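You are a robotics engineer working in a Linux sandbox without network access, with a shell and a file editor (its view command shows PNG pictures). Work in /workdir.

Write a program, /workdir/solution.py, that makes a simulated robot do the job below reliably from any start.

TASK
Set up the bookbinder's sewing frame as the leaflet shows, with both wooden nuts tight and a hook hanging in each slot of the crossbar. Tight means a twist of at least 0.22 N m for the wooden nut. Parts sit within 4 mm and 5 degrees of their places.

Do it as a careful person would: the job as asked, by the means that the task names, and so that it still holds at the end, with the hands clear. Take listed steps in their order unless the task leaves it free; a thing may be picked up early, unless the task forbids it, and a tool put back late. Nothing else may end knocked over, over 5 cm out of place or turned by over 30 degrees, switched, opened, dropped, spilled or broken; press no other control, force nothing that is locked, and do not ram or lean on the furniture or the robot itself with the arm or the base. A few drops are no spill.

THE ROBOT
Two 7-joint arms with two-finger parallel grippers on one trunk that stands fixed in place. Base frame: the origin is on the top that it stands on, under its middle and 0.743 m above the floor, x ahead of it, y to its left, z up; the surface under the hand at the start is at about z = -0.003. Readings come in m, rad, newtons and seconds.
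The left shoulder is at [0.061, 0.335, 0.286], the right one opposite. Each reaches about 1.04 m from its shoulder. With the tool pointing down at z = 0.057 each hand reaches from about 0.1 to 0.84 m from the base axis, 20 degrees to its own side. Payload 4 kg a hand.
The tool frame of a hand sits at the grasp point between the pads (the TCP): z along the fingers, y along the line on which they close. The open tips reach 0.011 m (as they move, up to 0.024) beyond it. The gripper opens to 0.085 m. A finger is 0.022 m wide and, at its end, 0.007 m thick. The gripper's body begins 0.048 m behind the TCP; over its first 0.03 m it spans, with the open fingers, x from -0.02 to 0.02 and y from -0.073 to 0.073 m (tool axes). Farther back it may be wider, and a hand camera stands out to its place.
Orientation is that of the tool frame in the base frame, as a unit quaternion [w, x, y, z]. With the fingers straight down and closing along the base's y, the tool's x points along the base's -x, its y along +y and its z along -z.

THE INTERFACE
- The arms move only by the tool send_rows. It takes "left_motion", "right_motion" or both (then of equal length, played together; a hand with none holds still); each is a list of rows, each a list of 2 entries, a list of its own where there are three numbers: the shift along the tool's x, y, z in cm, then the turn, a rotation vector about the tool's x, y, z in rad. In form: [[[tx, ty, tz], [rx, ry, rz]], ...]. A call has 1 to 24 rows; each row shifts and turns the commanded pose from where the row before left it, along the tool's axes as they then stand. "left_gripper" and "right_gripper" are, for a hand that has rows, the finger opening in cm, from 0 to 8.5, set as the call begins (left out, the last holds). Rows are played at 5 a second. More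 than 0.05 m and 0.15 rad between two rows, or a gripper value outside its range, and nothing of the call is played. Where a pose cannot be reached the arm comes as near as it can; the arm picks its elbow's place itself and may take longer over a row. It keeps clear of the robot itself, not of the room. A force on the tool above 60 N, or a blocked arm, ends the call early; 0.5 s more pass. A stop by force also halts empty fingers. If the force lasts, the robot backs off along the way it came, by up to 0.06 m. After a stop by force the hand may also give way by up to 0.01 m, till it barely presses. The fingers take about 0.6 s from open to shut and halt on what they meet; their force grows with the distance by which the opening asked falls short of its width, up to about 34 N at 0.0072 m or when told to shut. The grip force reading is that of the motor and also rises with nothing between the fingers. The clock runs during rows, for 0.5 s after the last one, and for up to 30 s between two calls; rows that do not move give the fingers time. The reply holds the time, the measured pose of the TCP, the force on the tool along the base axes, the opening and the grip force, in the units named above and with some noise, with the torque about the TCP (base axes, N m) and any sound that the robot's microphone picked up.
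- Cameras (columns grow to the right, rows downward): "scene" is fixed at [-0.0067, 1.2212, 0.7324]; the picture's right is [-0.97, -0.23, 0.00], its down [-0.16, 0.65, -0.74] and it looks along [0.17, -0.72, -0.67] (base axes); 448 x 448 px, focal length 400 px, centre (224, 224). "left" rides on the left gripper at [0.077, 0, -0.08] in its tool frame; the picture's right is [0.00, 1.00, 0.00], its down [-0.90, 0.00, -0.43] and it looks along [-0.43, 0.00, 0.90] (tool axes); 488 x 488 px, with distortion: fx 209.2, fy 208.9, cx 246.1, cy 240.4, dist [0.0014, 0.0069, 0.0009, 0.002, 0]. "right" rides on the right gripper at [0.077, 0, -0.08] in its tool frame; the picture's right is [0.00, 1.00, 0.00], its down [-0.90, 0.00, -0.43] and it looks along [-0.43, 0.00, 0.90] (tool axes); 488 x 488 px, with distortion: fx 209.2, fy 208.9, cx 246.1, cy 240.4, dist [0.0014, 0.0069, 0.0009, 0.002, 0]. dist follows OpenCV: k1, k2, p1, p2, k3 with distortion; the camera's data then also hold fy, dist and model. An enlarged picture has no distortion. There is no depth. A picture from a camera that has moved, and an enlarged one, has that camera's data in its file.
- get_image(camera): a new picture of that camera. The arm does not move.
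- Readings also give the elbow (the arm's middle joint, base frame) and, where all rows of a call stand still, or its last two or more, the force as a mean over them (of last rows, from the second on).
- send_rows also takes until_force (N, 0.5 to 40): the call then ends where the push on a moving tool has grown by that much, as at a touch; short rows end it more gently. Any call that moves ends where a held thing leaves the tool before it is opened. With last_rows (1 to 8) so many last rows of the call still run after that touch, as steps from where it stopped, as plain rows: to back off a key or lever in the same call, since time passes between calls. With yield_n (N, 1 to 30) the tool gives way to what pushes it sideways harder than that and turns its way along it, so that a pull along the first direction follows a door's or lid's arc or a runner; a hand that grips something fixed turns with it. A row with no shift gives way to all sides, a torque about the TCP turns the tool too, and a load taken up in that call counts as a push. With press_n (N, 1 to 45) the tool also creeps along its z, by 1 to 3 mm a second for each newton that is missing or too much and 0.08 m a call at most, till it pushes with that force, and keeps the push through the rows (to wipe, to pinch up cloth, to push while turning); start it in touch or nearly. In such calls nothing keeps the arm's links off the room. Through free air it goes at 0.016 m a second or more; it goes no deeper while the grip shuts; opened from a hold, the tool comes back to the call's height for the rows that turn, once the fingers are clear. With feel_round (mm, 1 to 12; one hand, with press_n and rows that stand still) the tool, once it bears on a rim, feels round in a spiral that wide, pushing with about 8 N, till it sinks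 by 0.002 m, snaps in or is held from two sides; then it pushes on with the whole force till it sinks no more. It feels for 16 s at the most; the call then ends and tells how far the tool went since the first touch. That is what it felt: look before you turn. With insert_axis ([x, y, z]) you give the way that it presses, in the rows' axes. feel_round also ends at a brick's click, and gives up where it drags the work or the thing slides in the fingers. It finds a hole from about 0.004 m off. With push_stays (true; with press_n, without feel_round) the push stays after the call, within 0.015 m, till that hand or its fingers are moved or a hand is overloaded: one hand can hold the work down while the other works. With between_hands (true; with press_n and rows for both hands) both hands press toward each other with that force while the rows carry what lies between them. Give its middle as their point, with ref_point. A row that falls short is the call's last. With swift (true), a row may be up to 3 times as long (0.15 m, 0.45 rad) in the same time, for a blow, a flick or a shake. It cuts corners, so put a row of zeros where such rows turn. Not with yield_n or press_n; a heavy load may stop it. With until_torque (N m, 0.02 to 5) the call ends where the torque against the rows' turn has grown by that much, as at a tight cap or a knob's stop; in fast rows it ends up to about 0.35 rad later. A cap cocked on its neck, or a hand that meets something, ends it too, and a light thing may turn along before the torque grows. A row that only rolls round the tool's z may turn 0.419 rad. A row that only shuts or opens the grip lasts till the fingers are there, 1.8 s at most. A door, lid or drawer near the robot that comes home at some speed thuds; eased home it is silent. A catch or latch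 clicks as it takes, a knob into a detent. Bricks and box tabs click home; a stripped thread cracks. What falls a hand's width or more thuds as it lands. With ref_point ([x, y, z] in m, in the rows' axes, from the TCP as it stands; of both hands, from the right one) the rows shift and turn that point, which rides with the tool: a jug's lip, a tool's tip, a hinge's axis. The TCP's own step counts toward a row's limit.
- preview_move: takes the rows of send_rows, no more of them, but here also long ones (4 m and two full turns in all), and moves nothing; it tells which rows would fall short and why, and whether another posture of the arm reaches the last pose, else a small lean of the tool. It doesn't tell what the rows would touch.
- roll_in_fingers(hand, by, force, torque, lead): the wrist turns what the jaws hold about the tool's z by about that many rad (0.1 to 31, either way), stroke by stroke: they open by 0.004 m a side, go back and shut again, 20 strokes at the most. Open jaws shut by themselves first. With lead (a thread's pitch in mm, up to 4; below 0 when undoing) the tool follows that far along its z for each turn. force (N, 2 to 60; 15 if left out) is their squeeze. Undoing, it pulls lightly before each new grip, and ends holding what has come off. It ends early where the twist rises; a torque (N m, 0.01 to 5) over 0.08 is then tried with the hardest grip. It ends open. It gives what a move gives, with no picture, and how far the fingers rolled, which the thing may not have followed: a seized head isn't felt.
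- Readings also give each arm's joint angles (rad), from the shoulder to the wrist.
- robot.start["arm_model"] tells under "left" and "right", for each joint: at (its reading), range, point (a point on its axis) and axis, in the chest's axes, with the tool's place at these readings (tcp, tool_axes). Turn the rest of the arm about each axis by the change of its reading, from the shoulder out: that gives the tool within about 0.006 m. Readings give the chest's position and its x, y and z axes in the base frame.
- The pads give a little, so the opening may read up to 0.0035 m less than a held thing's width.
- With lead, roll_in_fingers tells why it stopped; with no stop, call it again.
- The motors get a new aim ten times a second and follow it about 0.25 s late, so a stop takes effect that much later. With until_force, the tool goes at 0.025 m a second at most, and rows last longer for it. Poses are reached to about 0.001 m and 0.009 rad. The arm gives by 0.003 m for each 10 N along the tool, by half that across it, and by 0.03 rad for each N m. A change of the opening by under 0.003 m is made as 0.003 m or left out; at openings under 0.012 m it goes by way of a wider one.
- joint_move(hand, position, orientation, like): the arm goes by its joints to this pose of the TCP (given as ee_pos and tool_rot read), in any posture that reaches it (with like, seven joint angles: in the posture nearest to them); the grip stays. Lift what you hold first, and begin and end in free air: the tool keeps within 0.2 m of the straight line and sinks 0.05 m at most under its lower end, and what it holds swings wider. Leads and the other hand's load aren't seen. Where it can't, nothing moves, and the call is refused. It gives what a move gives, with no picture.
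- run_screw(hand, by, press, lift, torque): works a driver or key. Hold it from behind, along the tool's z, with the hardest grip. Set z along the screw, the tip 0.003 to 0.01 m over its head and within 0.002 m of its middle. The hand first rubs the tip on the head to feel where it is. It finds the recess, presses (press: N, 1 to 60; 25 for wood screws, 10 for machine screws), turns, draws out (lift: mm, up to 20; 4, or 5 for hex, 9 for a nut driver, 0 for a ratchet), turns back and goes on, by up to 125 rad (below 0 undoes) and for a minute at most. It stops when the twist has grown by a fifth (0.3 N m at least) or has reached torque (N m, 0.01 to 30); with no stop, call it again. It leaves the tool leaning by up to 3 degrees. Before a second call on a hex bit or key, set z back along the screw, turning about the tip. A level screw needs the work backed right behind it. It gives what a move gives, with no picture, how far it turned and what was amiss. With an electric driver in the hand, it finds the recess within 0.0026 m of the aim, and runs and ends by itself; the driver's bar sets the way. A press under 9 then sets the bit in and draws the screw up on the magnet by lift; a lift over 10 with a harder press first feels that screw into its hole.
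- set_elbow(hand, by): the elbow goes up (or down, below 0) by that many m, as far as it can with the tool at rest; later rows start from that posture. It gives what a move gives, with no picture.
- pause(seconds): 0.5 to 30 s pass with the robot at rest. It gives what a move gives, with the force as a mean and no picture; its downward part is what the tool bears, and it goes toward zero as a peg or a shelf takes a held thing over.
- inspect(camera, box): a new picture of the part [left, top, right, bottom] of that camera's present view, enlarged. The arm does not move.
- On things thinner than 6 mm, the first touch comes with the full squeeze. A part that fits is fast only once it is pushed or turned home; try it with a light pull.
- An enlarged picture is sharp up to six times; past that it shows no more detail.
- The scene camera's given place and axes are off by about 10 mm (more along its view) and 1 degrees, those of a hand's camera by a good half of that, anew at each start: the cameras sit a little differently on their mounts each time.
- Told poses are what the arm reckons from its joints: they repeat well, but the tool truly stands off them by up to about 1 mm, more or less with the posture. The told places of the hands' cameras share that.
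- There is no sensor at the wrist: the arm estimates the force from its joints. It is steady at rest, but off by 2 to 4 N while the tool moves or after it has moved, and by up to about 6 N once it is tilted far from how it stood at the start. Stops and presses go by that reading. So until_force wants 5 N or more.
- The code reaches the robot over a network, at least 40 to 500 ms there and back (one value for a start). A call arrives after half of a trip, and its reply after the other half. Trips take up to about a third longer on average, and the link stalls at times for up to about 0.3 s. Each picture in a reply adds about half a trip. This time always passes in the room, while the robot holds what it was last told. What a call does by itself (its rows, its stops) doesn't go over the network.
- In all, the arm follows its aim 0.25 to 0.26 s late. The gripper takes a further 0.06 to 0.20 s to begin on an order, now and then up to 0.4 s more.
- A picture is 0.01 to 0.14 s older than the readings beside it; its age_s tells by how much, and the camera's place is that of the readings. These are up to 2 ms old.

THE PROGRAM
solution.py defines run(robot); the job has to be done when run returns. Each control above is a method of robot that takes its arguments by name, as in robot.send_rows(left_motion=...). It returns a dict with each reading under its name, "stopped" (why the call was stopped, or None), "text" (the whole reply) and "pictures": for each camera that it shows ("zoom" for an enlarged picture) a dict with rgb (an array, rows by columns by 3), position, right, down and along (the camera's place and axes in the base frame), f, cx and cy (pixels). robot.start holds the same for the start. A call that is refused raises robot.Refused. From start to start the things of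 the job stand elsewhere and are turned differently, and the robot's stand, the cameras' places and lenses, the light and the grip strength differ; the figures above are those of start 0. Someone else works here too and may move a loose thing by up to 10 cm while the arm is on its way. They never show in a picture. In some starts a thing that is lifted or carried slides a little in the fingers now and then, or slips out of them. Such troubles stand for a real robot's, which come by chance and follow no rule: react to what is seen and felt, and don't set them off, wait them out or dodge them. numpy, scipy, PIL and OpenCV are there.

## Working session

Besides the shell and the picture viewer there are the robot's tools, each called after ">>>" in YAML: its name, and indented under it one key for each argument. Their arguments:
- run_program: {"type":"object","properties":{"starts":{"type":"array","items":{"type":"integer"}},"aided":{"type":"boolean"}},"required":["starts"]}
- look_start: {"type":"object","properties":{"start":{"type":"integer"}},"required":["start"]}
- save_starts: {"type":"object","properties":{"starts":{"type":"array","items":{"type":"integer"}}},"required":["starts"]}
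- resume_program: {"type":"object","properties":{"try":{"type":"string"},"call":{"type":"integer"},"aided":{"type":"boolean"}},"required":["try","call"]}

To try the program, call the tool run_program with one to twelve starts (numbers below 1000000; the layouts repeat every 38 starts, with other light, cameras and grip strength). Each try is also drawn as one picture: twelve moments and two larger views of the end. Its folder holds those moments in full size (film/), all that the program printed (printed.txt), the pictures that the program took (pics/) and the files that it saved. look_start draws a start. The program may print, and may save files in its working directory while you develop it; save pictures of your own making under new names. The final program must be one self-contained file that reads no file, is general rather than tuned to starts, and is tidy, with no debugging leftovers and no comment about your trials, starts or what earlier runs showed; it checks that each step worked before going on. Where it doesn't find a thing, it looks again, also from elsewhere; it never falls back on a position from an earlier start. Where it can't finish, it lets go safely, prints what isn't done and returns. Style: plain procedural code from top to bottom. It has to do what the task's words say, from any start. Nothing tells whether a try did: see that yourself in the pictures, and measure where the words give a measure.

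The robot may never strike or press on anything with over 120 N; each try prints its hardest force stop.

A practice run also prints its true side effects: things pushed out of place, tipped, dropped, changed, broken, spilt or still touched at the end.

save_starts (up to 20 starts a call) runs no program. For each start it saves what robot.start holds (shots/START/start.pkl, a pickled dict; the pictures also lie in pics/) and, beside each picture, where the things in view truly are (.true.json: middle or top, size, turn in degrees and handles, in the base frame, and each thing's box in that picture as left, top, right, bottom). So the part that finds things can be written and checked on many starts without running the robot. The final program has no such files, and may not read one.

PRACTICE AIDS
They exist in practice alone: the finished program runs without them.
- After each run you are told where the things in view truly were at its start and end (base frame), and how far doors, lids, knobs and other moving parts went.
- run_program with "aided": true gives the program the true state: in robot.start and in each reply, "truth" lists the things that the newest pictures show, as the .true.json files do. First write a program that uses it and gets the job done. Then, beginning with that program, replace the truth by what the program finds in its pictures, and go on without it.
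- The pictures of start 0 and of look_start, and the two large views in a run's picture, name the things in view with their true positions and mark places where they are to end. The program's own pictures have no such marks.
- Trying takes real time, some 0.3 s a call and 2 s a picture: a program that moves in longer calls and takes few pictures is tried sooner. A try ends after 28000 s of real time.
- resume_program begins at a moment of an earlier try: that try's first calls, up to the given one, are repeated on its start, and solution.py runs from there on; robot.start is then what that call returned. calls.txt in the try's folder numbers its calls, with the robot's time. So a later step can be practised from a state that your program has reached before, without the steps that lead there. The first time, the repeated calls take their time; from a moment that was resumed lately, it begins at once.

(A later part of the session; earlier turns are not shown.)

>>> run_program:
  starts: [13,18,19,21,29,33,34,35,15,4]
  aided: true

```text
start 13: the program ran to its end; ended at 442 s after 210 calls; force stops 0; side effects: none; picture: runs/029_start13/film.png
truly, at the start (base frame, m): sewing frame bed middle [0.312, -0.146, 0.012], turned -179.0 degrees; frame upright middle [0.086, 0.213, 0.011], turned 90.0 degrees; frame upright middle [0.389, 0.294, 0.099], turned -166.0 degrees; crossbar middle [0.329, 0.069, 0.005], turned 28.0 degrees; tape hook middle [0.269, -0.349, 0.05], turned -72.0 degrees; tape hook middle [0.286, -0.4, 0.05], turned -72.0 degrees; tape hook middle [0.302, -0.451, 0.05], turned -72.0 degrees; wooden nut middle [0.102, 0.133, 0.007], turned 10.0 degrees; wooden nut middle [0.337, 0.43, 0.007], turned -165.0 degrees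; leaflet middle [0.616, 0.014, 0.135], turned -91.0 degrees; hook stand middle [0.286, -0.4, 0.032], turned -72.0 degrees; upright stand middle [0.247, 0.262, 0.011], turned -90.0 degrees; book middle [0.605, 0.352, 0.034], turned -90.0 degrees; book middle [0.605, 0.352, 0.008], turned -94.0 degrees; letter o type middle [0.322, -0.549, 0.012], turned -91.0 degrees
truly, at the end (base frame, m): sewing frame bed middle [0.312, -0.146, 0.012], turned -179.0 degrees; frame upright middle [0.086, 0.213, 0.011], turned 90.0 degrees; frame upright middle [0.446, -0.192, 0.107], turned -179.0 degrees; crossbar middle [0.329, 0.069, 0.005], turned 28.0 degrees; tape hook middle [0.269, -0.349, 0.05], turned -72.0 degrees; tape hook middle [0.286, -0.4, 0.05], turned -72.0 degrees; tape hook middle [0.302, -0.451, 0.05], turned -72.0 degrees; wooden nut middle [0.102, 0.133, 0.007], turned 10.0 degrees; wooden nut middle [0.337, 0.43, 0.007], turned -165.0 degrees; leaflet middle [0.616, 0.014, 0.135], turned -91.0 degrees; hook stand middle [0.286, -0.4, 0.032], turned -72.0 degrees
Trouble: the right arm finds no free way
Trouble: the right arm finds no free way
Trouble: the right arm finds no free way
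Trouble: the right arm finds no free way
Trouble: the right arm finds no free way
Trouble: the right arm finds no free way
Trouble: the right arm finds no free way
stopped by the wrapper

start 18: the program ran to its end; ended at 1335 s after 832 calls; force stops 0; side effects: none; picture: runs/029_start18/film.png
truly, at the start (base frame, m): sewing frame bed middle [0.361, 0.371, 0.015], turned -77.0 degrees; frame upright middle [0.432, 0.715, 0.098], turned -166.0 degrees; frame upright middle [0.131, 0.703, 0.098], turned 75.0 degrees; crossbar middle [0.436, 0.599, 0.008], turned 7.0 degrees; tape hook middle [0.195, 0.094, 0.052], turned -87.0 degrees; tape hook middle [0.198, 0.042, 0.052], turned -87.0 degrees; tape hook middle [0.201, -0.009, 0.052], turned -87.0 degrees; wooden nut middle [0.148, 0.429, 0.01], turned -64.0 degrees; wooden nut middle [0.089, 0.617, 0.01], turned 7.0 degrees; letter o type middle [0.348, -0.093, 0.018], turned -90.0 degrees; letter a type middle [0.292, -0.093, 0.018], turned -90.0 degrees; hook stand middle [0.198, 0.042, 0.034], turned -87.0 degrees; letter p type middle [0.348, -0.142, 0.018], turned -90.0 degrees; letter e type middle [0.292, -0.142, 0.018], turned -90.0 degrees; letter r type middle [0.348, -0.191, 0.018], turned -90.0 degrees; letter g type middle [0.293, -0.191, 0.018], turned -90.0 degrees
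truly, at the end (base frame, m): sewing frame bed middle [0.361, 0.37, 0.015], turned -77.0 degrees; frame upright middle [0.378, 0.504, 0.105], turned -167.0 degrees; frame upright middle [0.436, 0.258, 0.105], turned 13.0 degrees; crossbar middle [0.406, 0.381, 0.18], turned -76.0 degrees; tape hook middle [0.195, 0.094, 0.052], turned -87.0 degrees; tape hook middle [0.198, 0.042, 0.052], turned -87.0 degrees; tape hook middle [0.201, -0.009, 0.052], turned -87.0 degrees; wooden nut middle [0.148, 0.429, 0.01], turned -64.0 degrees; wooden nut middle [0.436, 0.258, 0.201], turned -78.0 degrees; leaflet middle [0.625, 0.325, 0.131], turned -94.0 degrees; hook stand middle [0.198, 0.042, 0.034], turned -87.0 degrees; steel chase middle [0.317, -0.441, 0.007], turned -90.0 degrees; letter y type middle [0.349, -0.289, 0.018], turned -90.0 degrees; letter l type middle [0.293, -0.289, 0.018], turned -90.0 degrees; leaflet middle [0.63, -0.44, 0.131], turned -90.0 degrees; letter o type middle [0.348, -0.093, 0.018], turned -90.0 degrees
Trouble: the upright slipped out of the fingers
Trouble: the nut does not come tight
Trouble: the nut does not come tight
Trouble: the nut does not come tight
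Trouble: the nut does not come tight
Trouble: the nut does not come tight
Trouble: the nut does not come tight
stopped by the wrapper

start 19: the program ran to its end; ended at 1792 s after 945 calls; force stops 0; side effects: none; picture: runs/029_start19/film.png
truly, at the start (base frame, m): sewing frame bed middle [0.358, 0.408, 0.006], turned 96.0 degrees; frame upright middle [0.329, 0.93, 0.09], turned 26.0 degrees; frame upright middle [0.15, 0.547, 0.09], turned 104.0 degrees; crossbar middle [0.46, 0.643, -0.001], turned -7.0 degrees; tape hook middle [0.163, 0.236, 0.043], turned -99.0 degrees; tape hook middle [0.154, 0.184, 0.043], turned -99.0 degrees; tape hook middle [0.146, 0.133, 0.043], turned -99.0 degrees; wooden nut middle [0.261, 0.693, 0.002], turned 168.0 degrees; wooden nut middle [0.202, 0.764, 0.002], turned 111.0 degrees; letter o type middle [0.359, -0.051, 0.008], turned -95.0 degrees; letter a type middle [0.305, -0.047, 0.008], turned -95.0 degrees; letter p type middle [0.355, -0.099, 0.008], turned -95.0 degrees; letter e type middle [0.301, -0.095, 0.008], turned -95.0 degrees; letter r type middle [0.351, -0.147, 0.008], turned -95.0 degrees; letter g type middle [0.298, -0.142, 0.008], turned -95.0 degrees; type case middle [0.324, -0.144, -0.004], turned -95.0 degrees
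truly, at the end (base frame, m): sewing frame bed middle [0.358, 0.408, 0.006], turned 96.0 degrees; frame upright middle [0.297, 0.529, 0.098], turned 6.0 degrees; frame upright middle [0.325, 0.276, 0.098], turned 96.0 degrees; crossbar middle [0.31, 0.402, 0.173], turned -84.0 degrees; tape hook middle [0.316, 0.344, 0.164], turned 95.0 degrees; tape hook middle [0.305, 0.461, 0.164], turned 95.0 degrees; tape hook middle [0.31, 0.403, 0.164], turned 95.0 degrees; wooden nut middle [0.325, 0.276, 0.195], turned 149.0 degrees; wooden nut middle [0.297, 0.529, 0.195], turned -74.0 degrees; steel chase middle [0.299, -0.393, -0.001], turned -95.0 degrees; leaflet middle [0.612, -0.419, 0.127], turned -95.0 degrees; letter y type middle [0.344, -0.242, 0.008], turned -95.0 degrees
Trouble: the upright slipped out of the fingers
Trouble: the nut does not come tight
Trouble: the nut slipped out of the fingers
Trouble: the nut is not to be seen in the fingers
Trouble: the nut does not come tight

start 21: the program ran to its end; ended at 2018 s after 1027 calls; force stops 0; side effects: sf hook1 is still touched; picture: runs/029_start21/film.png
truly, at the start (base frame, m): sewing frame bed middle [0.24, 0.075, 0.011], turned -27.0 degrees; frame upright middle [0.423, 0.16, 0.1], turned 53.0 degrees; frame upright middle [0.466, 0.456, 0.1], turned 46.0 degrees; crossbar middle [0.43, 0.258, 0.004], turned -38.0 degrees; tape hook middle [0.093, -0.101, 0.051], turned -129.0 degrees; tape hook middle [0.059, -0.144, 0.051], turned -129.0 degrees; tape hook middle [0.024, -0.186, 0.051], turned -129.0 degrees; wooden nut middle [0.592, 0.254, 0.007], turned 85.0 degrees; wooden nut middle [0.389, 0.546, 0.007], turned -114.0 degrees; upright stand middle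 [0.506, 0.36, 0.029], turned -133.0 degrees; leaflet middle [0.551, -0.066, 0.124], turned -137.0 degrees
truly, at the end (base frame, m): sewing frame bed middle [0.24, 0.075, 0.011], turned -27.0 degrees; frame upright middle [0.143, 0.181, 0.108], turned 62.0 degrees; frame upright middle [0.382, 0.058, 0.108], turned 62.0 degrees; crossbar middle [0.263, 0.119, 0.187], turned -27.0 degrees; tape hook middle [0.262, 0.118, 0.178], turned -27.0 degrees; tape hook middle [0.317, 0.092, 0.28], turned -28.0 degrees; tape hook middle [0.024, -0.186, 0.051], turned -129.0 degrees; wooden nut middle [0.143, 0.181, 0.21], turned -48.0 degrees; wooden nut middle [0.382, 0.058, 0.21], turned 135.0 degrees; leaflet middle [0.551, -0.066, 0.124], turned -137.0 degrees; upright stand middle [0.506, 0.36, 0.029], turned -133.0 degrees
Trouble: the crossbar slipped out of the fingers
Trouble: the nut does not come tight
Trouble: the nut does not come tight
Trouble: the nut does not come tight
Trouble: the nut does not come tight
Trouble: the nut does not come tight
Trouble: the hook does not go in
stopped by the wrapper

start 29: the program ran to its end; ended at 1310 s after 723 calls; force stops 0; side effects: none; picture: runs/029_start29/film.png
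truly, at the start (base frame, m): sewing frame bed middle [0.276, 0.362, 0.009], turned -87.0 degrees; frame upright middle [0.436, 0.665, 0.1], turned 76.0 degrees; frame upright middle [0.027, 0.607, 0.1], turned 107.0 degrees; crossbar middle [0.278, 0.584, 0.002], turned 2.0 degrees; tape hook middle [0.188, 0.111, 0.05], turned -106.0 degrees; tape hook middle [0.172, 0.057, 0.05], turned -106.0 degrees; tape hook middle [0.157, 0.003, 0.05], turned -106.0 degrees; wooden nut middle [0.124, 0.411, 0.005], turned 70.0 degrees; wooden nut middle [0.124, 0.695, 0.005], turned 55.0 degrees; letter o type middle [0.334, -0.122, 0.009], turned -89.0 degrees; letter a type middle [0.284, -0.123, 0.009], turned -89.0 degrees; upright stand middle [0.294, 0.704, 0.008], turned -89.0 degrees; letter p type middle [0.335, -0.167, 0.009], turned -89.0 degrees; hook stand middle [0.172, 0.057, 0.031], turned -106.0 degrees; letter e type middle [0.285, -0.167, 0.009], turned -89.0 degrees; book middle [0.598, 0.784, 0.028], turned -88.0 degrees
truly, at the end (base frame, m): sewing frame bed middle [0.276, 0.362, 0.009], turned -87.0 degrees; frame upright middle [0.335, 0.228, 0.108], turned 2.0 degrees; frame upright middle [0.319, 0.503, 0.108], turned 93.0 degrees; crossbar middle [0.328, 0.365, 0.19], turned -87.0 degrees; tape hook middle [0.335, 0.102, -0.001], turned -156.0 degrees; tape hook middle [0.324, 0.43, 0.18], turned -86.0 degrees; tape hook middle [0.331, 0.303, 0.18], turned -87.0 degrees; wooden nut middle [0.335, 0.228, 0.213], turned -18.0 degrees; wooden nut middle [0.319, 0.503, 0.213], turned -65.0 degrees; leaflet middle [0.555, 0.295, 0.116], turned -104.0 degrees; hook stand middle [0.172, 0.057, 0.031], turned -106.0 degrees; steel chase middle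 [0.308, -0.461, 0.0], turned -89.0 degrees
Trouble: the hook slipped out of the fingers
Trouble: no grasp takes the hook to its place
Trouble: no grasp takes the hook to its place
Trouble: no grasp takes the hook to its place
Trouble: no grasp takes the hook to its place
Trouble: no grasp takes the hook to its place
Trouble: no grasp takes the hook to its place
stopped by the wrapper

start 33: the program ran to its end; ended at 1332 s after 845 calls; force stops 0; side effects: none; picture: runs/029_start33/film.png
truly, at the start (base frame, m): sewing frame bed middle [0.316, 0.407, 0.007], turned 5.0 degrees; frame upright middle [0.364, 0.902, 0.094], turned -179.0 degrees; frame upright middle [0.433, 0.74, 0.094], turned -31.0 degrees; crossbar middle [0.349, 0.668, 0.0], turned -3.0 degrees; tape hook middle [0.17, 0.195, 0.045], turned -76.0 degrees; tape hook middle [0.183, 0.142, 0.045], turned -76.0 degrees; tape hook middle [0.196, 0.09, 0.045], turned -76.0 degrees; wooden nut middle [0.305, 0.953, 0.002], turned -155.0 degrees; wooden nut middle [0.156, 0.584, 0.002], turned -62.0 degrees; letter o type middle [0.355, -0.034, 0.008], turned -90.0 degrees; letter a type middle [0.301, -0.034, 0.008], turned -90.0 degrees; letter p type middle [0.355, -0.081, 0.008], turned -90.0 degrees; letter e type middle [0.301, -0.081, 0.008], turned -90.0 degrees; letter r type middle [0.354, -0.129, 0.008], turned -90.0 degrees; letter g type middle [0.301, -0.129, 0.008], turned -90.0 degrees; type case middle [0.327, -0.129, -0.004], turned -90.0 degrees
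truly, at the end (base frame, m): sewing frame bed middle [0.316, 0.407, 0.007], turned 5.0 degrees; frame upright middle [0.443, 0.467, 0.101], turned -175.0 degrees; frame upright middle [0.18, 0.444, 0.101], turned -85.0 degrees; crossbar middle [0.312, 0.456, 0.18], turned 5.0 degrees; tape hook middle [0.17, 0.195, 0.045], turned -76.0 degrees; tape hook middle [0.183, 0.142, 0.045], turned -76.0 degrees; tape hook middle [0.196, 0.09, 0.045], turned -76.0 degrees; wooden nut middle [0.305, 0.953, 0.002], turned -155.0 degrees; wooden nut middle [0.18, 0.444, 0.202], turned 7.0 degrees; hook stand middle [0.183, 0.142, 0.027], turned -76.0 degrees; steel chase middle [0.321, -0.379, -0.001], turned -90.0 degrees; packing bar middle [0.405, -0.604, 0.001], turned -87.0 degrees
Trouble: the nut does not come tight
Trouble: the nut does not come tight
Trouble: the nut does not come tight
Trouble: the nut does not come tight
Trouble: the nut does not come tight
Trouble: the nut does not come tight
Trouble: the nut does not come tight
stopped by the wrapper

start 34: the program ran to its end; ended at 1592 s after 768 calls; force stops 0; side effects: none; picture: runs/029_start34/film.png
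truly, at the start (base frame, m): sewing frame bed middle [0.512, 0.336, 0.013], turned -134.0 degrees; frame upright middle [0.854, 0.468, 0.099], turned 128.0 degrees; frame upright middle [0.69, 0.667, 0.099], turned 150.0 degrees; crossbar middle [0.674, 0.474, 0.006], turned -40.0 degrees; tape hook middle [0.332, 0.106, 0.051], turned -145.0 degrees; tape hook middle [0.288, 0.076, 0.051], turned -145.0 degrees; tape hook middle [0.245, 0.045, 0.051], turned -145.0 degrees; wooden nut middle [0.405, 0.566, 0.009], turned 115.0 degrees; wooden nut middle [0.539, 0.633, 0.009], turned 66.0 degrees; hook stand middle [0.288, 0.076, 0.033], turned -145.0 degrees; letter o type middle [0.206, -0.047, 0.014], turned -133.0 degrees; leaflet middle [0.641, 0.079, 0.137], turned -133.0 degrees; letter a type middle [0.169, -0.013, 0.014], turned -133.0 degrees; letter p type middle [0.176, -0.08, 0.014], turned -133.0 degrees; letter e type middle [0.139, -0.045, 0.014], turned -133.0 degrees; letter r type middle [0.145, -0.113, 0.014], turned -133.0 degrees
truly, at the end (base frame, m): sewing frame bed middle [0.512, 0.336, 0.013], turned -134.0 degrees; frame upright middle [0.457, 0.208, 0.107], turned 136.0 degrees; frame upright middle [0.638, 0.397, 0.107], turned 135.0 degrees; crossbar middle [0.546, 0.302, 0.185], turned 46.0 degrees; tape hook middle [0.604, 0.241, 0.003], turned 120.0 degrees; tape hook middle [0.589, 0.347, 0.176], turned -134.0 degrees; tape hook middle [0.301, 0.023, 0.003], turned 132.0 degrees; wooden nut middle [0.457, 0.208, 0.207], turned 67.0 degrees; leaflet middle [0.642, 0.079, 0.137], turned -134.0 degrees; hook stand middle [0.288, 0.076, 0.033], turned -145.0 degrees; leaflet middle [0.182, -0.489, 0.137], turned -133.0 degrees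; upright stand middle [0.747, 0.577, 0.012], turned 47.0 degrees
Trouble: the nut slipped out of the fingers
Trouble: the nut slipped out of the fingers
Trouble: the hook slipped out of the fingers
Trouble: the left arm finds no free way
Trouble: the hook slipped out of the fingers
Trouble: no grasp takes the hook to its place
Trouble: no grasp takes the hook to its place
stopped by the wrapper

start 35: the program ran to its end; ended at 1335 s after 892 calls; force stops 0; side effects: none; picture: runs/029_start35/film.png
truly, at the start (base frame, m): sewing frame bed middle [0.293, -0.149, 0.008], turned 65.0 degrees; frame upright middle [0.353, 0.377, 0.091], turned -123.0 degrees; frame upright middle [0.095, 0.23, 0.091], turned 86.0 degrees; crossbar middle [0.268, 0.089, 0.002], turned -5.0 degrees; tape hook middle [0.374, -0.414, 0.045], turned -84.0 degrees; tape hook middle [0.38, -0.464, 0.045], turned -84.0 degrees; tape hook middle [0.385, -0.515, 0.045], turned -84.0 degrees; wooden nut middle [0.192, 0.374, 0.004], turned 4.0 degrees; wooden nut middle [0.454, 0.117, 0.004], turned -14.0 degrees; letter o type middle [0.39, -0.604, 0.01], turned -85.0 degrees; hook stand middle [0.38, -0.464, 0.028], turned -84.0 degrees; letter p type middle [0.393, -0.648, 0.01], turned -85.0 degrees; letter a type middle [0.34, -0.608, 0.01], turned -85.0 degrees; letter r type middle [0.397, -0.692, 0.01], turned -85.0 degrees; letter e type middle [0.344, -0.652, 0.01], turned -85.0 degrees; leaflet middle [0.641, -0.074, 0.136], turned -83.0 degrees
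truly, at the end (base frame, m): sewing frame bed middle [0.293, -0.149, 0.008], turned 65.0 degrees; frame upright middle [0.199, -0.243, 0.098], turned 155.0 degrees; frame upright middle [0.303, -0.016, 0.098], turned 65.0 degrees; crossbar middle [0.251, -0.129, 0.172], turned 66.0 degrees; tape hook middle [0.374, -0.414, 0.045], turned -84.0 degrees; tape hook middle [0.38, -0.464, 0.045], turned -84.0 degrees; tape hook middle [0.385, -0.515, 0.045], turned -84.0 degrees; wooden nut middle [0.192, 0.374, 0.004], turned 4.0 degrees; wooden nut middle [0.303, -0.016, 0.193], turned -15.0 degrees; upright stand middle [0.291, 0.218, 0.008], turned -85.0 degrees; leaflet middle [0.641, -0.074, 0.136], turned -83.0 degrees
Trouble: the nut does not come tight
Trouble: the nut does not come tight
Trouble: the nut does not come tight
Trouble: the nut does not come tight
Trouble: the nut does not come tight
Trouble: the nut does not come tight
Trouble: the nut does not come tight
stopped by the wrapper

start 15: the program ran to its end; ended at 1540 s after 737 calls; force stops 0; side effects: none; picture: runs/029_start15/film.png
truly, at the start (base frame, m): sewing frame bed middle [0.292, -0.118, 0.012], turned 1.0 degrees; frame upright middle [0.216, 0.043, 0.108], turned -42.0 degrees; frame upright middle [0.13, 0.037, 0.108], turned 127.0 degrees; crossbar middle [0.357, 0.149, 0.005], turned 3.0 degrees; tape hook middle [0.228, -0.308, 0.055], turned -75.0 degrees; tape hook middle [0.243, -0.365, 0.055], turned -75.0 degrees; tape hook middle [0.259, -0.422, 0.055], turned -75.0 degrees; wooden nut middle [0.183, 0.392, 0.007], turned 61.0 degrees; wooden nut middle [0.226, 0.278, 0.007], turned -159.0 degrees; letter o type middle [0.37, -0.514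, 0.013], turned -88.0 degrees; letter p type middle [0.372, -0.563, 0.013], turned -88.0 degrees; letter a type middle [0.315, -0.517, 0.013], turned -88.0 degrees; letter e type middle [0.317, -0.565, 0.013], turned -88.0 degrees; letter r type middle [0.374, -0.612, 0.013], turned -88.0 degrees; hook stand middle [0.243, -0.365, 0.035], turned -75.0 degrees; leaflet middle [0.667, -0.059, 0.132], turned -88.0 degrees
truly, at the end (base frame, m): sewing frame bed middle [0.292, -0.118, 0.012], turned 1.0 degrees; frame upright middle [0.146, -0.066, 0.117], turned -90.0 degrees; frame upright middle [0.437, -0.062, 0.117], turned -180.0 degrees; crossbar middle [0.292, -0.064, 0.203], turned 1.0 degrees; tape hook middle [0.224, -0.066, 0.193], turned 0.0 degrees; tape hook middle [0.292, -0.065, 0.193], turned 0.0 degrees; tape hook middle [0.377, -0.105, 0.038], turned -90.0 degrees; wooden nut middle [0.146, -0.066, 0.227], turned 179.0 degrees; wooden nut middle [0.437, -0.062, 0.227], turned -66.0 degrees; leaflet middle [0.667, -0.059, 0.132], turned -88.0 degrees; hook stand middle [0.243, -0.365, 0.035], turned -75.0 degrees
Trouble: the hook slipped out of the fingers
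Trouble: no grasp takes the hook to its place
Trouble: no grasp takes the hook to its place
Trouble: no grasp takes the hook to its place
Trouble: no grasp takes the hook to its place
Trouble: no grasp takes the hook to its place
Trouble: no grasp takes the hook to its place
stopped by the wrapper

start 4: the program ran to its end; ended at 1495 s after 735 calls; force stops 0; side effects: none; picture: runs/029_start4/film.png
truly, at the start (base frame, m): sewing frame bed middle [0.451, 0.342, 0.015], turned 133.0 degrees; frame upright middle [0.463, 0.722, 0.11], turned 68.0 degrees; frame upright middle [0.571, 0.758, 0.11], turned -169.0 degrees; crossbar middle [0.782, 0.538, 0.007], turned 51.0 degrees; tape hook middle [0.255, 0.205, 0.057], turned -122.0 degrees; tape hook middle [0.224, 0.155, 0.057], turned -122.0 degrees; tape hook middle [0.193, 0.104, 0.057], turned -122.0 degrees; wooden nut middle [0.412, 0.606, 0.01], turned -13.0 degrees; wooden nut middle [0.601, 0.622, 0.01], turned 80.0 degrees; hook stand middle [0.224, 0.155, 0.037], turned -122.0 degrees; leaflet middle [0.649, 0.044, 0.136], turned -135.0 degrees; letter o type middle [0.18, -0.05, 0.013], turned -131.0 degrees; letter a type middle [0.142, -0.017, 0.013], turned -131.0 degrees; letter p type middle [0.151, -0.084, 0.013], turned -131.0 degrees; letter e type middle [0.113, -0.051, 0.013], turned -131.0 degrees; letter r type middle [0.121, -0.118, 0.013], turned -131.0 degrees
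truly, at the end (base frame, m): sewing frame bed middle [0.451, 0.342, 0.015], turned 133.0 degrees; frame upright middle [0.511, 0.199, 0.119], turned 42.0 degrees; frame upright middle [0.313, 0.41, 0.119], turned -137.0 degrees; crossbar middle [0.412, 0.306, 0.205], turned 133.0 degrees; tape hook middle [0.412, 0.307, 0.194], turned 134.0 degrees; tape hook middle [0.457, 0.258, 0.194], turned 133.0 degrees; tape hook middle [0.366, 0.354, 0.194], turned 132.0 degrees; wooden nut middle [0.511, 0.199, 0.229], turned 66.0 degrees; wooden nut middle [0.313, 0.41, 0.229], turned 151.0 degrees; leaflet middle [0.171, -0.493, 0.136], turned -131.0 degrees
Trouble: the crossbar is not between the fingers
Trouble: the crossbar is not where it was
Trouble: the hook does not go in
```

```bash
cd /workdir; wc -l src/*.py; cat src/a_base.py
```

```text
  310 src/a_base.py
  255 src/b_see.py
  185 src/c_parts.py
  285 src/d_find.py
  149 src/e_plan.py
  422 src/f_do.py
 1606 total
"""Sets up the bookbinder's sewing frame: uprights, crossbar, nuts, hooks.

The hand cameras are calibrated and the table is mapped first. Each part is then found, measured
from close by, picked up, measured again in the hand, lowered onto its seat by feel and checked.
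Lengths are in m and angles in rad; a pose is a 4 x 4 matrix, in the base frame unless said otherwise.
"""
from types import SimpleNamespace

import cv2
import numpy as np
from numpy.linalg import inv, norm
from scipy.ndimage import correlate1d, gaussian_filter1d, maximum_filter1d
from scipy.optimize import least_squares
from scipy.spatial import ConvexHull, cKDTree
from scipy.spatial.transform import Rotation

SIDE = {"left": 1, "right": -1}
OTHER = {"left": "right", "right": "left"}
SHOULDER = {hand: np.array([0.06, 0.33 * side, 0.2858]) for hand, side in SIDE.items()}
UPPER_ARM, FOREARM, WRIST = 0.4208, 0.3144, 0.3095
JOINT_LOW = np.array([-3.05, -2.19, -3.05, 0.2, -3.05, 0.1, -3.05])
JOINT_HIGH = np.array([3.05, 2.19, 3.05, 2.53, 3.05, 2.04, 3.05])
WIDE_OPEN = 0.085
SPARE = 0.016  # how much wider than a part the fingers come down on it
PAD = 0.01  # from the finger tips back to where they hold a part
HOVER = 0.07
SURVEY_HEIGHT = 0.42
VOXEL, CELL = 0.01, 0.002
STILL = [[0, 0, 0], [0, 0, 0]]

job = SimpleNamespace()


class Trouble(Exception):
    """A step did not go as it should."""


# ---------------------------------------------------------------- poses

def shift(x=0.0, y=0.0, z=0.0):
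    offset = np.stack(np.broadcast_arrays(x, y, z), -1)
    pose = np.zeros(offset.shape[:-1] + (4, 4)) + np.eye(4)
    pose[..., :3, 3] = offset
    return pose


def turn(axis, angle):
    i, j = {"x": (1, 2), "y": (2, 0), "z": (0, 1)}[axis]
    pose = np.zeros(np.shape(angle) + (4, 4)) + np.eye(4)
    pose[..., i, i] = pose[..., j, j] = np.cos(angle)
    pose[..., j, i], pose[..., i, j] = np.sin(angle), -np.sin(angle)
    return pose


def motion(step):
    """The pose that shifts by step[:3] and turns by the rotation vector step[3:6]."""
    pose = shift(*step[:3])
    pose[:3, :3] = Rotation.from_rotvec(step[3:6]).as_matrix()
    return pose


def rotation_vector(pose):
    return Rotation.from_matrix(pose[..., :3, :3]).as_rotvec()


def downward(yaw=0.0, tilt=0.0):
    """Fingers down, leaning by tilt toward the camera's side."""
    return turn("z", yaw) @ turn("y", np.pi + tilt)


def nearest(poses, pose):
    return norm(poses - pose, axis=(1, 2)).argmin()


def heading(vector):
    return np.arctan2(vector[1], vector[0])


def apply(pose, points):
    return points @ np.swapaxes(pose[..., :3, :3], -1, -2) + pose[..., None, :3, 3]


def unit(vectors):
    return vectors / (norm(vectors, axis=-1, keepdims=True) + 1e-12)


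def grid(*axes):
    return np.stack(np.meshgrid(*axes, indexing="ij"), -1).reshape(-1, len(axes))


# ---------------------------------------------------------------- the arms' shape

def links(hand, joints):
    """Elbow, wrist and tool pose at these joint angles."""
    side = SIDE[hand]
    a = np.moveaxis(joints * [-side, 1, side, 1, side, 1, side], -1, 0)
    elbow = shift(*SHOULDER[hand]) @ turn("z", a[0]) @ turn("y", a[1]) @ shift(z=UPPER_ARM)
    wrist = elbow @ turn("z", a[2]) @ turn("y", a[3]) @ shift(z=FOREARM)
    tool = wrist @ turn("z", a[4]) @ turn("y", a[5]) @ turn("z", a[6] + np.pi) @ shift(z=WRIST)
    return elbow[..., :3, 3], wrist[..., :3, 3], tool


def posture(hand, tool):
    """Joint angles for a tool pose with the elbow up; out of reach gives a straight elbow."""
    wrist = tool[..., :3, 3] - WRIST * tool[..., :3, 2] - SHOULDER[hand]
    span = norm(wrist, axis=-1)
    azimuth = np.arctan2(wrist[..., 1], wrist[..., 0])
    bend = np.arccos(np.clip((span**2 - UPPER_ARM**2 - FOREARM**2) / (2 * UPPER_ARM * FOREARM), -1, 1))
    lean = np.arccos(wrist[..., 2] / span) - np.arctan2(FOREARM * np.sin(bend), UPPER_ARM + FOREARM * np.cos(bend))
    rest = turn("y", -lean - bend) @ turn("z", -azimuth) @ tool @ turn("z", np.pi)
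    joints = np.stack([-azimuth, lean, 0 * lean, bend, np.arctan2(rest[..., 1, 2], rest[..., 0, 2]),
                       np.arccos(np.clip(rest[..., 2, 2], -1, 1)), np.arctan2(rest[..., 2, 1], -rest[..., 2, 0])], -1)
    side = SIDE[hand]
    return joints * [side, 1, 1, 1, side, 1, side]


def station(hand, azimuth, radius, height, roll, tilt=0.0):
    """A tool pose in polar terms about the arm's base; azimuth and roll count toward the arm's own side."""
    side = SIDE[hand]
    return (shift(*SHOULDER[hand][:2]) @ turn("z", side * azimuth) @ shift(radius, 0, height)
            @ downward(np.pi + side * roll, tilt))


def polar(hand, tool):
    x, y = tool[:2, 3] - SHOULDER[hand][:2]
    return SIDE[hand] * np.arctan2(y, x), np.hypot(x, y)


def tip_length(opening):
    """How far the finger tips reach beyond the TCP."""
    return np.interp(opening, [0, 0.04, 0.06, WIDE_OPEN], [0.024, 0.0225, 0.019, 0.011])


def finger_balls(opening):
    """Balls (x, y, z, radius) that fill the fingers and the palm, in the tool frame."""
    half, tip = opening / 2, tip_length(opening)
    finger = np.array([[0, half + 0.005, tip - 0.009, 0.011], [0, half + 0.008, tip - 0.026, 0.014],
                       [0, half + 0.012, tip - 0.047, 0.019], [0, 0.038 + 0.3 * half, -0.06, 0.022],
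                       [0, 0.033, -0.082, 0.027]])
    return np.vstack([finger, finger * [1, -1, 1, 1], [0, 0, -0.077, 0.029]])


HAND_BALLS = np.array([[0.083, 0, -0.092, 0.026], [0.05, 0, -0.105, 0.026], [-0.046, 0, -0.105, 0.028],
                       [0.058, 0.025, -0.155, 0.028], [0.058, -0.025, -0.155, 0.028], [0, 0, -0.11, 0.042],
                       [0, 0, -0.16, 0.046], [0, 0, -0.21, 0.046], [0, 0, -0.26, 0.046], [0, 0, -0.31, 0.058]])
TRUNK_BALLS = np.array([[*SHOULDER[hand][:2], z, 0.05] for hand in SIDE for z in (0.03, 0.08, 0.13, 0.18, 0.23)]
                       + [[*SHOULDER[hand], 0.065] for hand in SIDE]
                       + [[0, 0, 0.02, 0.055], [0.05, 0, 0.1, 0.035], [-0.05, 0, 0.1, 0.035]]
                       + [[0, 0, z, 0.035] for z in np.arange(0.1, 1.0, 0.05)])


def moved(pose, balls):
    centres = apply(pose, balls[:, :3])
    return np.concatenate([centres, np.broadcast_to(balls[:, 3:], centres.shape[:-1] + (1,))], -1)


def arm_balls(hand, joints, opening, load=np.zeros((0, 4))):
    """Balls that fill the hand, its load (given in the tool frame) and the arm."""
    elbow, wrist, tool = links(hand, joints)
    centres = np.stack([SHOULDER[hand] + (elbow - SHOULDER[hand]) * t for t in (0.4, 0.6, 0.8, 1.0)]
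                       + [elbow + (wrist - elbow) * t for t in (0.25, 0.5, 0.75)], -2)
    arm = np.concatenate([centres, np.full(centres.shape[:-1] + (1,), 0.055)], -1)
    return np.concatenate([moved(tool, np.vstack([finger_balls(opening), HAND_BALLS, load])), arm], -2)


# ---------------------------------------------------------------- moving

def joints_now(hand):
    return np.array(job.reading[hand + "_joint angles"])


def tool_now(hand):
    w, x, y, z = job.reading[hand + "_tool_rot"]
    return motion([*job.reading[hand + "_ee_pos"], *Rotation.from_quat([x, y, z, w]).as_rotvec()])


def opening_now(hand):
    return float(np.clip(job.reading[hand + "_grip_width"], 0, WIDE_OPEN))


def note_move(hand, reading):
    """Takes in the reply to a move and checks that a held part is still there; tells whether the move ended early."""
    job.reading, part = reading, job.held[hand]
    if reading["stopped"]:
        job.aim[hand] = tool_now(hand)
    if part:
        part.pose = tool_now(hand) @ part.in_hand
        if opening_now(hand) < part.width / 2:
            lose(part)
            raise Trouble(f"the {part.kind} slipped out of the fingers")
    return bool(reading["stopped"])


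def play(hand, rows, **options):
    return note_move(hand, job.robot.send_rows(**{hand + "_motion": rows}, **options))


def follow(hand, poses, **options):
    """Moves the tool through these poses, a row each; tells whether it was stopped on the way."""
    steps = inv([job.aim[hand], *poses[:-1]]) @ poses
    rows = np.stack([100 * steps[:, :3, 3], rotation_vector(steps)], 1).tolist()
    job.aim[hand] = poses[-1]
    return any(play(hand, rows[k:k + 24], **options) for k in range(0, len(rows), 24))


def slide(hand, goal, step=0.025, **options):
    """Moves the tool straight to goal; tells whether it was stopped on the way."""
    start = job.aim[hand]
    way, spin = goal[:3, 3] - start[:3, 3], rotation_vector(inv(start) @ goal)
    shares = np.linspace(0, 1, int(max(norm(way) / step, norm(spin) / 0.12)) + 2)[1:]
    return follow(hand, [shift(*way * share) @ start @ motion([0, 0, 0, *spin * share]) for share in shares], **options)


def set_grip(hand, opening):
    play(hand, [STILL], **{hand + "_gripper": 100 * min(opening, WIDE_OPEN)})


def swing(hand, joints, splits=3):
    """Moves by the joints into this posture; a move that the arm refuses is made in halves."""
    goal = links(hand, joints)[2]
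    x, y, z, w = Rotation.from_matrix(goal[:3, :3]).as_quat()
    try:
        reading = job.robot.joint_move(hand=hand, position=goal[:3, 3].tolist(), orientation=[w, x, y, z], like=joints.tolist())
    except job.robot.Refused as refusal:
        if not splits:
            raise Trouble(f"the {hand} arm refused a move: {refusal}")
        for part_way in (posture(hand, job.aim[hand]) + joints) / 2, joints:
            swing(hand, part_way, splits - 1)
        return
    job.aim[hand] = goal
    if note_move(hand, reading):
        raise Trouble(f"the {hand} arm was stopped: {reading['stopped']}")


def crowding(hand, joints, opening, margin, load=np.zeros((0, 4)), skip=(), both_arms=True):
    """A cost for coming within margin of anything or near a joint's limit; infinite where it would touch."""
    slack = np.minimum(joints - JOINT_LOW, JOINT_HIGH - joints)
    cost = np.where(slack.min(-1) > 0, (np.maximum(1 - slack / 0.25, 0) ** 2).sum(-1), np.inf)
    possible = np.isfinite(cost)
    balls = arm_balls(hand, joints[possible], opening, load)
    centres, radii = balls[..., :3], balls[..., 3]
    others = [TRUNK_BALLS] + [part_balls(part) for part in job.parts if not any(part is other for other in skip)]
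    if both_arms:
        others.append(arm_balls(OTHER[hand], joints_now(OTHER[hand]), opening_now(OTHER[hand])))
    distance = job.obstacles.query(centres, distance_upper_bound=margin + 0.06)[0] + VOXEL / 2
    for group in others:
        for radius in np.unique(group[:, 3]):
            tree = cKDTree(group[group[:, 3] == radius, :3])
            distance = np.minimum(distance, tree.query(centres, distance_upper_bound=margin + 0.13)[0] - radius)
    walls = -(centres[..., :2] @ job.room[:, :2].T + job.room[:, 2]).max(-1)
    gaps = np.minimum(np.minimum(distance, walls), centres[..., 2] - job.table + 0.004) - radii
    cost[possible] += np.where(gaps.min(-1) > -0.004, (np.maximum(1 - gaps / margin, 0) ** 3).sum(-1), np.inf)
    return cost


def find_way(hand, goal):
    """Postures to pass on the way to goal, at most two, and the goal's own; None if no way is free."""
    def exits(tool):
        azimuth, radius = polar(hand, tool)
        outward = turn("z", SIDE[hand] * azimuth)[:3, 0]
        steps = [outward * (r - radius) + [0, 0, z - tool[2, 3]]
                 for r in (radius, 0.28, 0.42, 0.55) for z in (tool[2, 3], tool[2, 3] + 0.07, 0.33, 0.42, 0.5)]
        return posture(hand, shift(*np.transpose(steps + [-0.12 * tool[:3, 2]])) @ tool)

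    def leg_cost(first, last):
        first, last = np.broadcast_arrays(first, last)
        path = first[..., None, :] + (last - first)[..., None, :] * np.linspace(0.04, 1, 25)[:, None]
        length = norm(np.diff(links(hand, path)[2][..., :3, 3], axis=-2), axis=-1).sum(-1)
        crowd = crowding(hand, path, opening_now(hand), 0.09, load_balls(hand), skip=[job.held[hand]]).mean(-1)
        return np.where(np.abs(last - first).max(-1) < 1e-6, 0, 0.2 + length + 8 * crowd * (length + 0.05))

    starts, ends = exits(job.aim[hand]), exits(goal)
    cost = leg_cost(starts[0], starts)[:, None] + leg_cost(ends, ends[0])
    for start, row in zip(starts, cost):
        row[np.isfinite(row)] += leg_cost(start, ends[np.isfinite(row)])
    i, j = np.unravel_index(cost.argmin(), cost.shape)
    return [starts[0], starts[i], ends[j], ends[0]] if np.isfinite(cost[i, j]) else None


def travel(hand, goal):
    job.parked[hand] = False
    way = find_way(hand, goal)
    if way is None:
        raise Trouble(f"the {hand} arm finds no free way")
    for first, last in zip(way, way[1:]):
        change = np.abs(last - first)
        if change.max() > 1e-6:
            for joints in np.linspace(first, last, 2 + int(change[:6].max() / 1.1))[1:]:
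                swing(hand, joints)


def park(hand):
    """Takes the arm high up and as far to its own side as the room allows."""
    if job.parked[hand]:
        return
    options = grid(np.arange(-0.3, 1.7, 0.15), [0.3, 0.45])
    poses = station(hand, *options.T, SURVEY_HEIGHT, np.clip(-joints_now(hand)[6], -2.4, 2.4))
    cost = crowding(hand, posture(hand, poses), opening_now(hand), 0.09) - options @ [1, 1]
    if norm(poses[cost.argmin(), :3, 3] - job.aim[hand][:3, 3]) > 0.1:
        travel(hand, poses[cost.argmin()])
    job.parked[hand] = True


def load_balls(hand):
    part = job.held[hand]
    return np.zeros((0, 4)) if part is None else moved(part.in_hand @ inv(part.pose), part_balls(part))


def hand_with(part):
    return next((hand for hand in SIDE if job.held[hand] is part), None)
```

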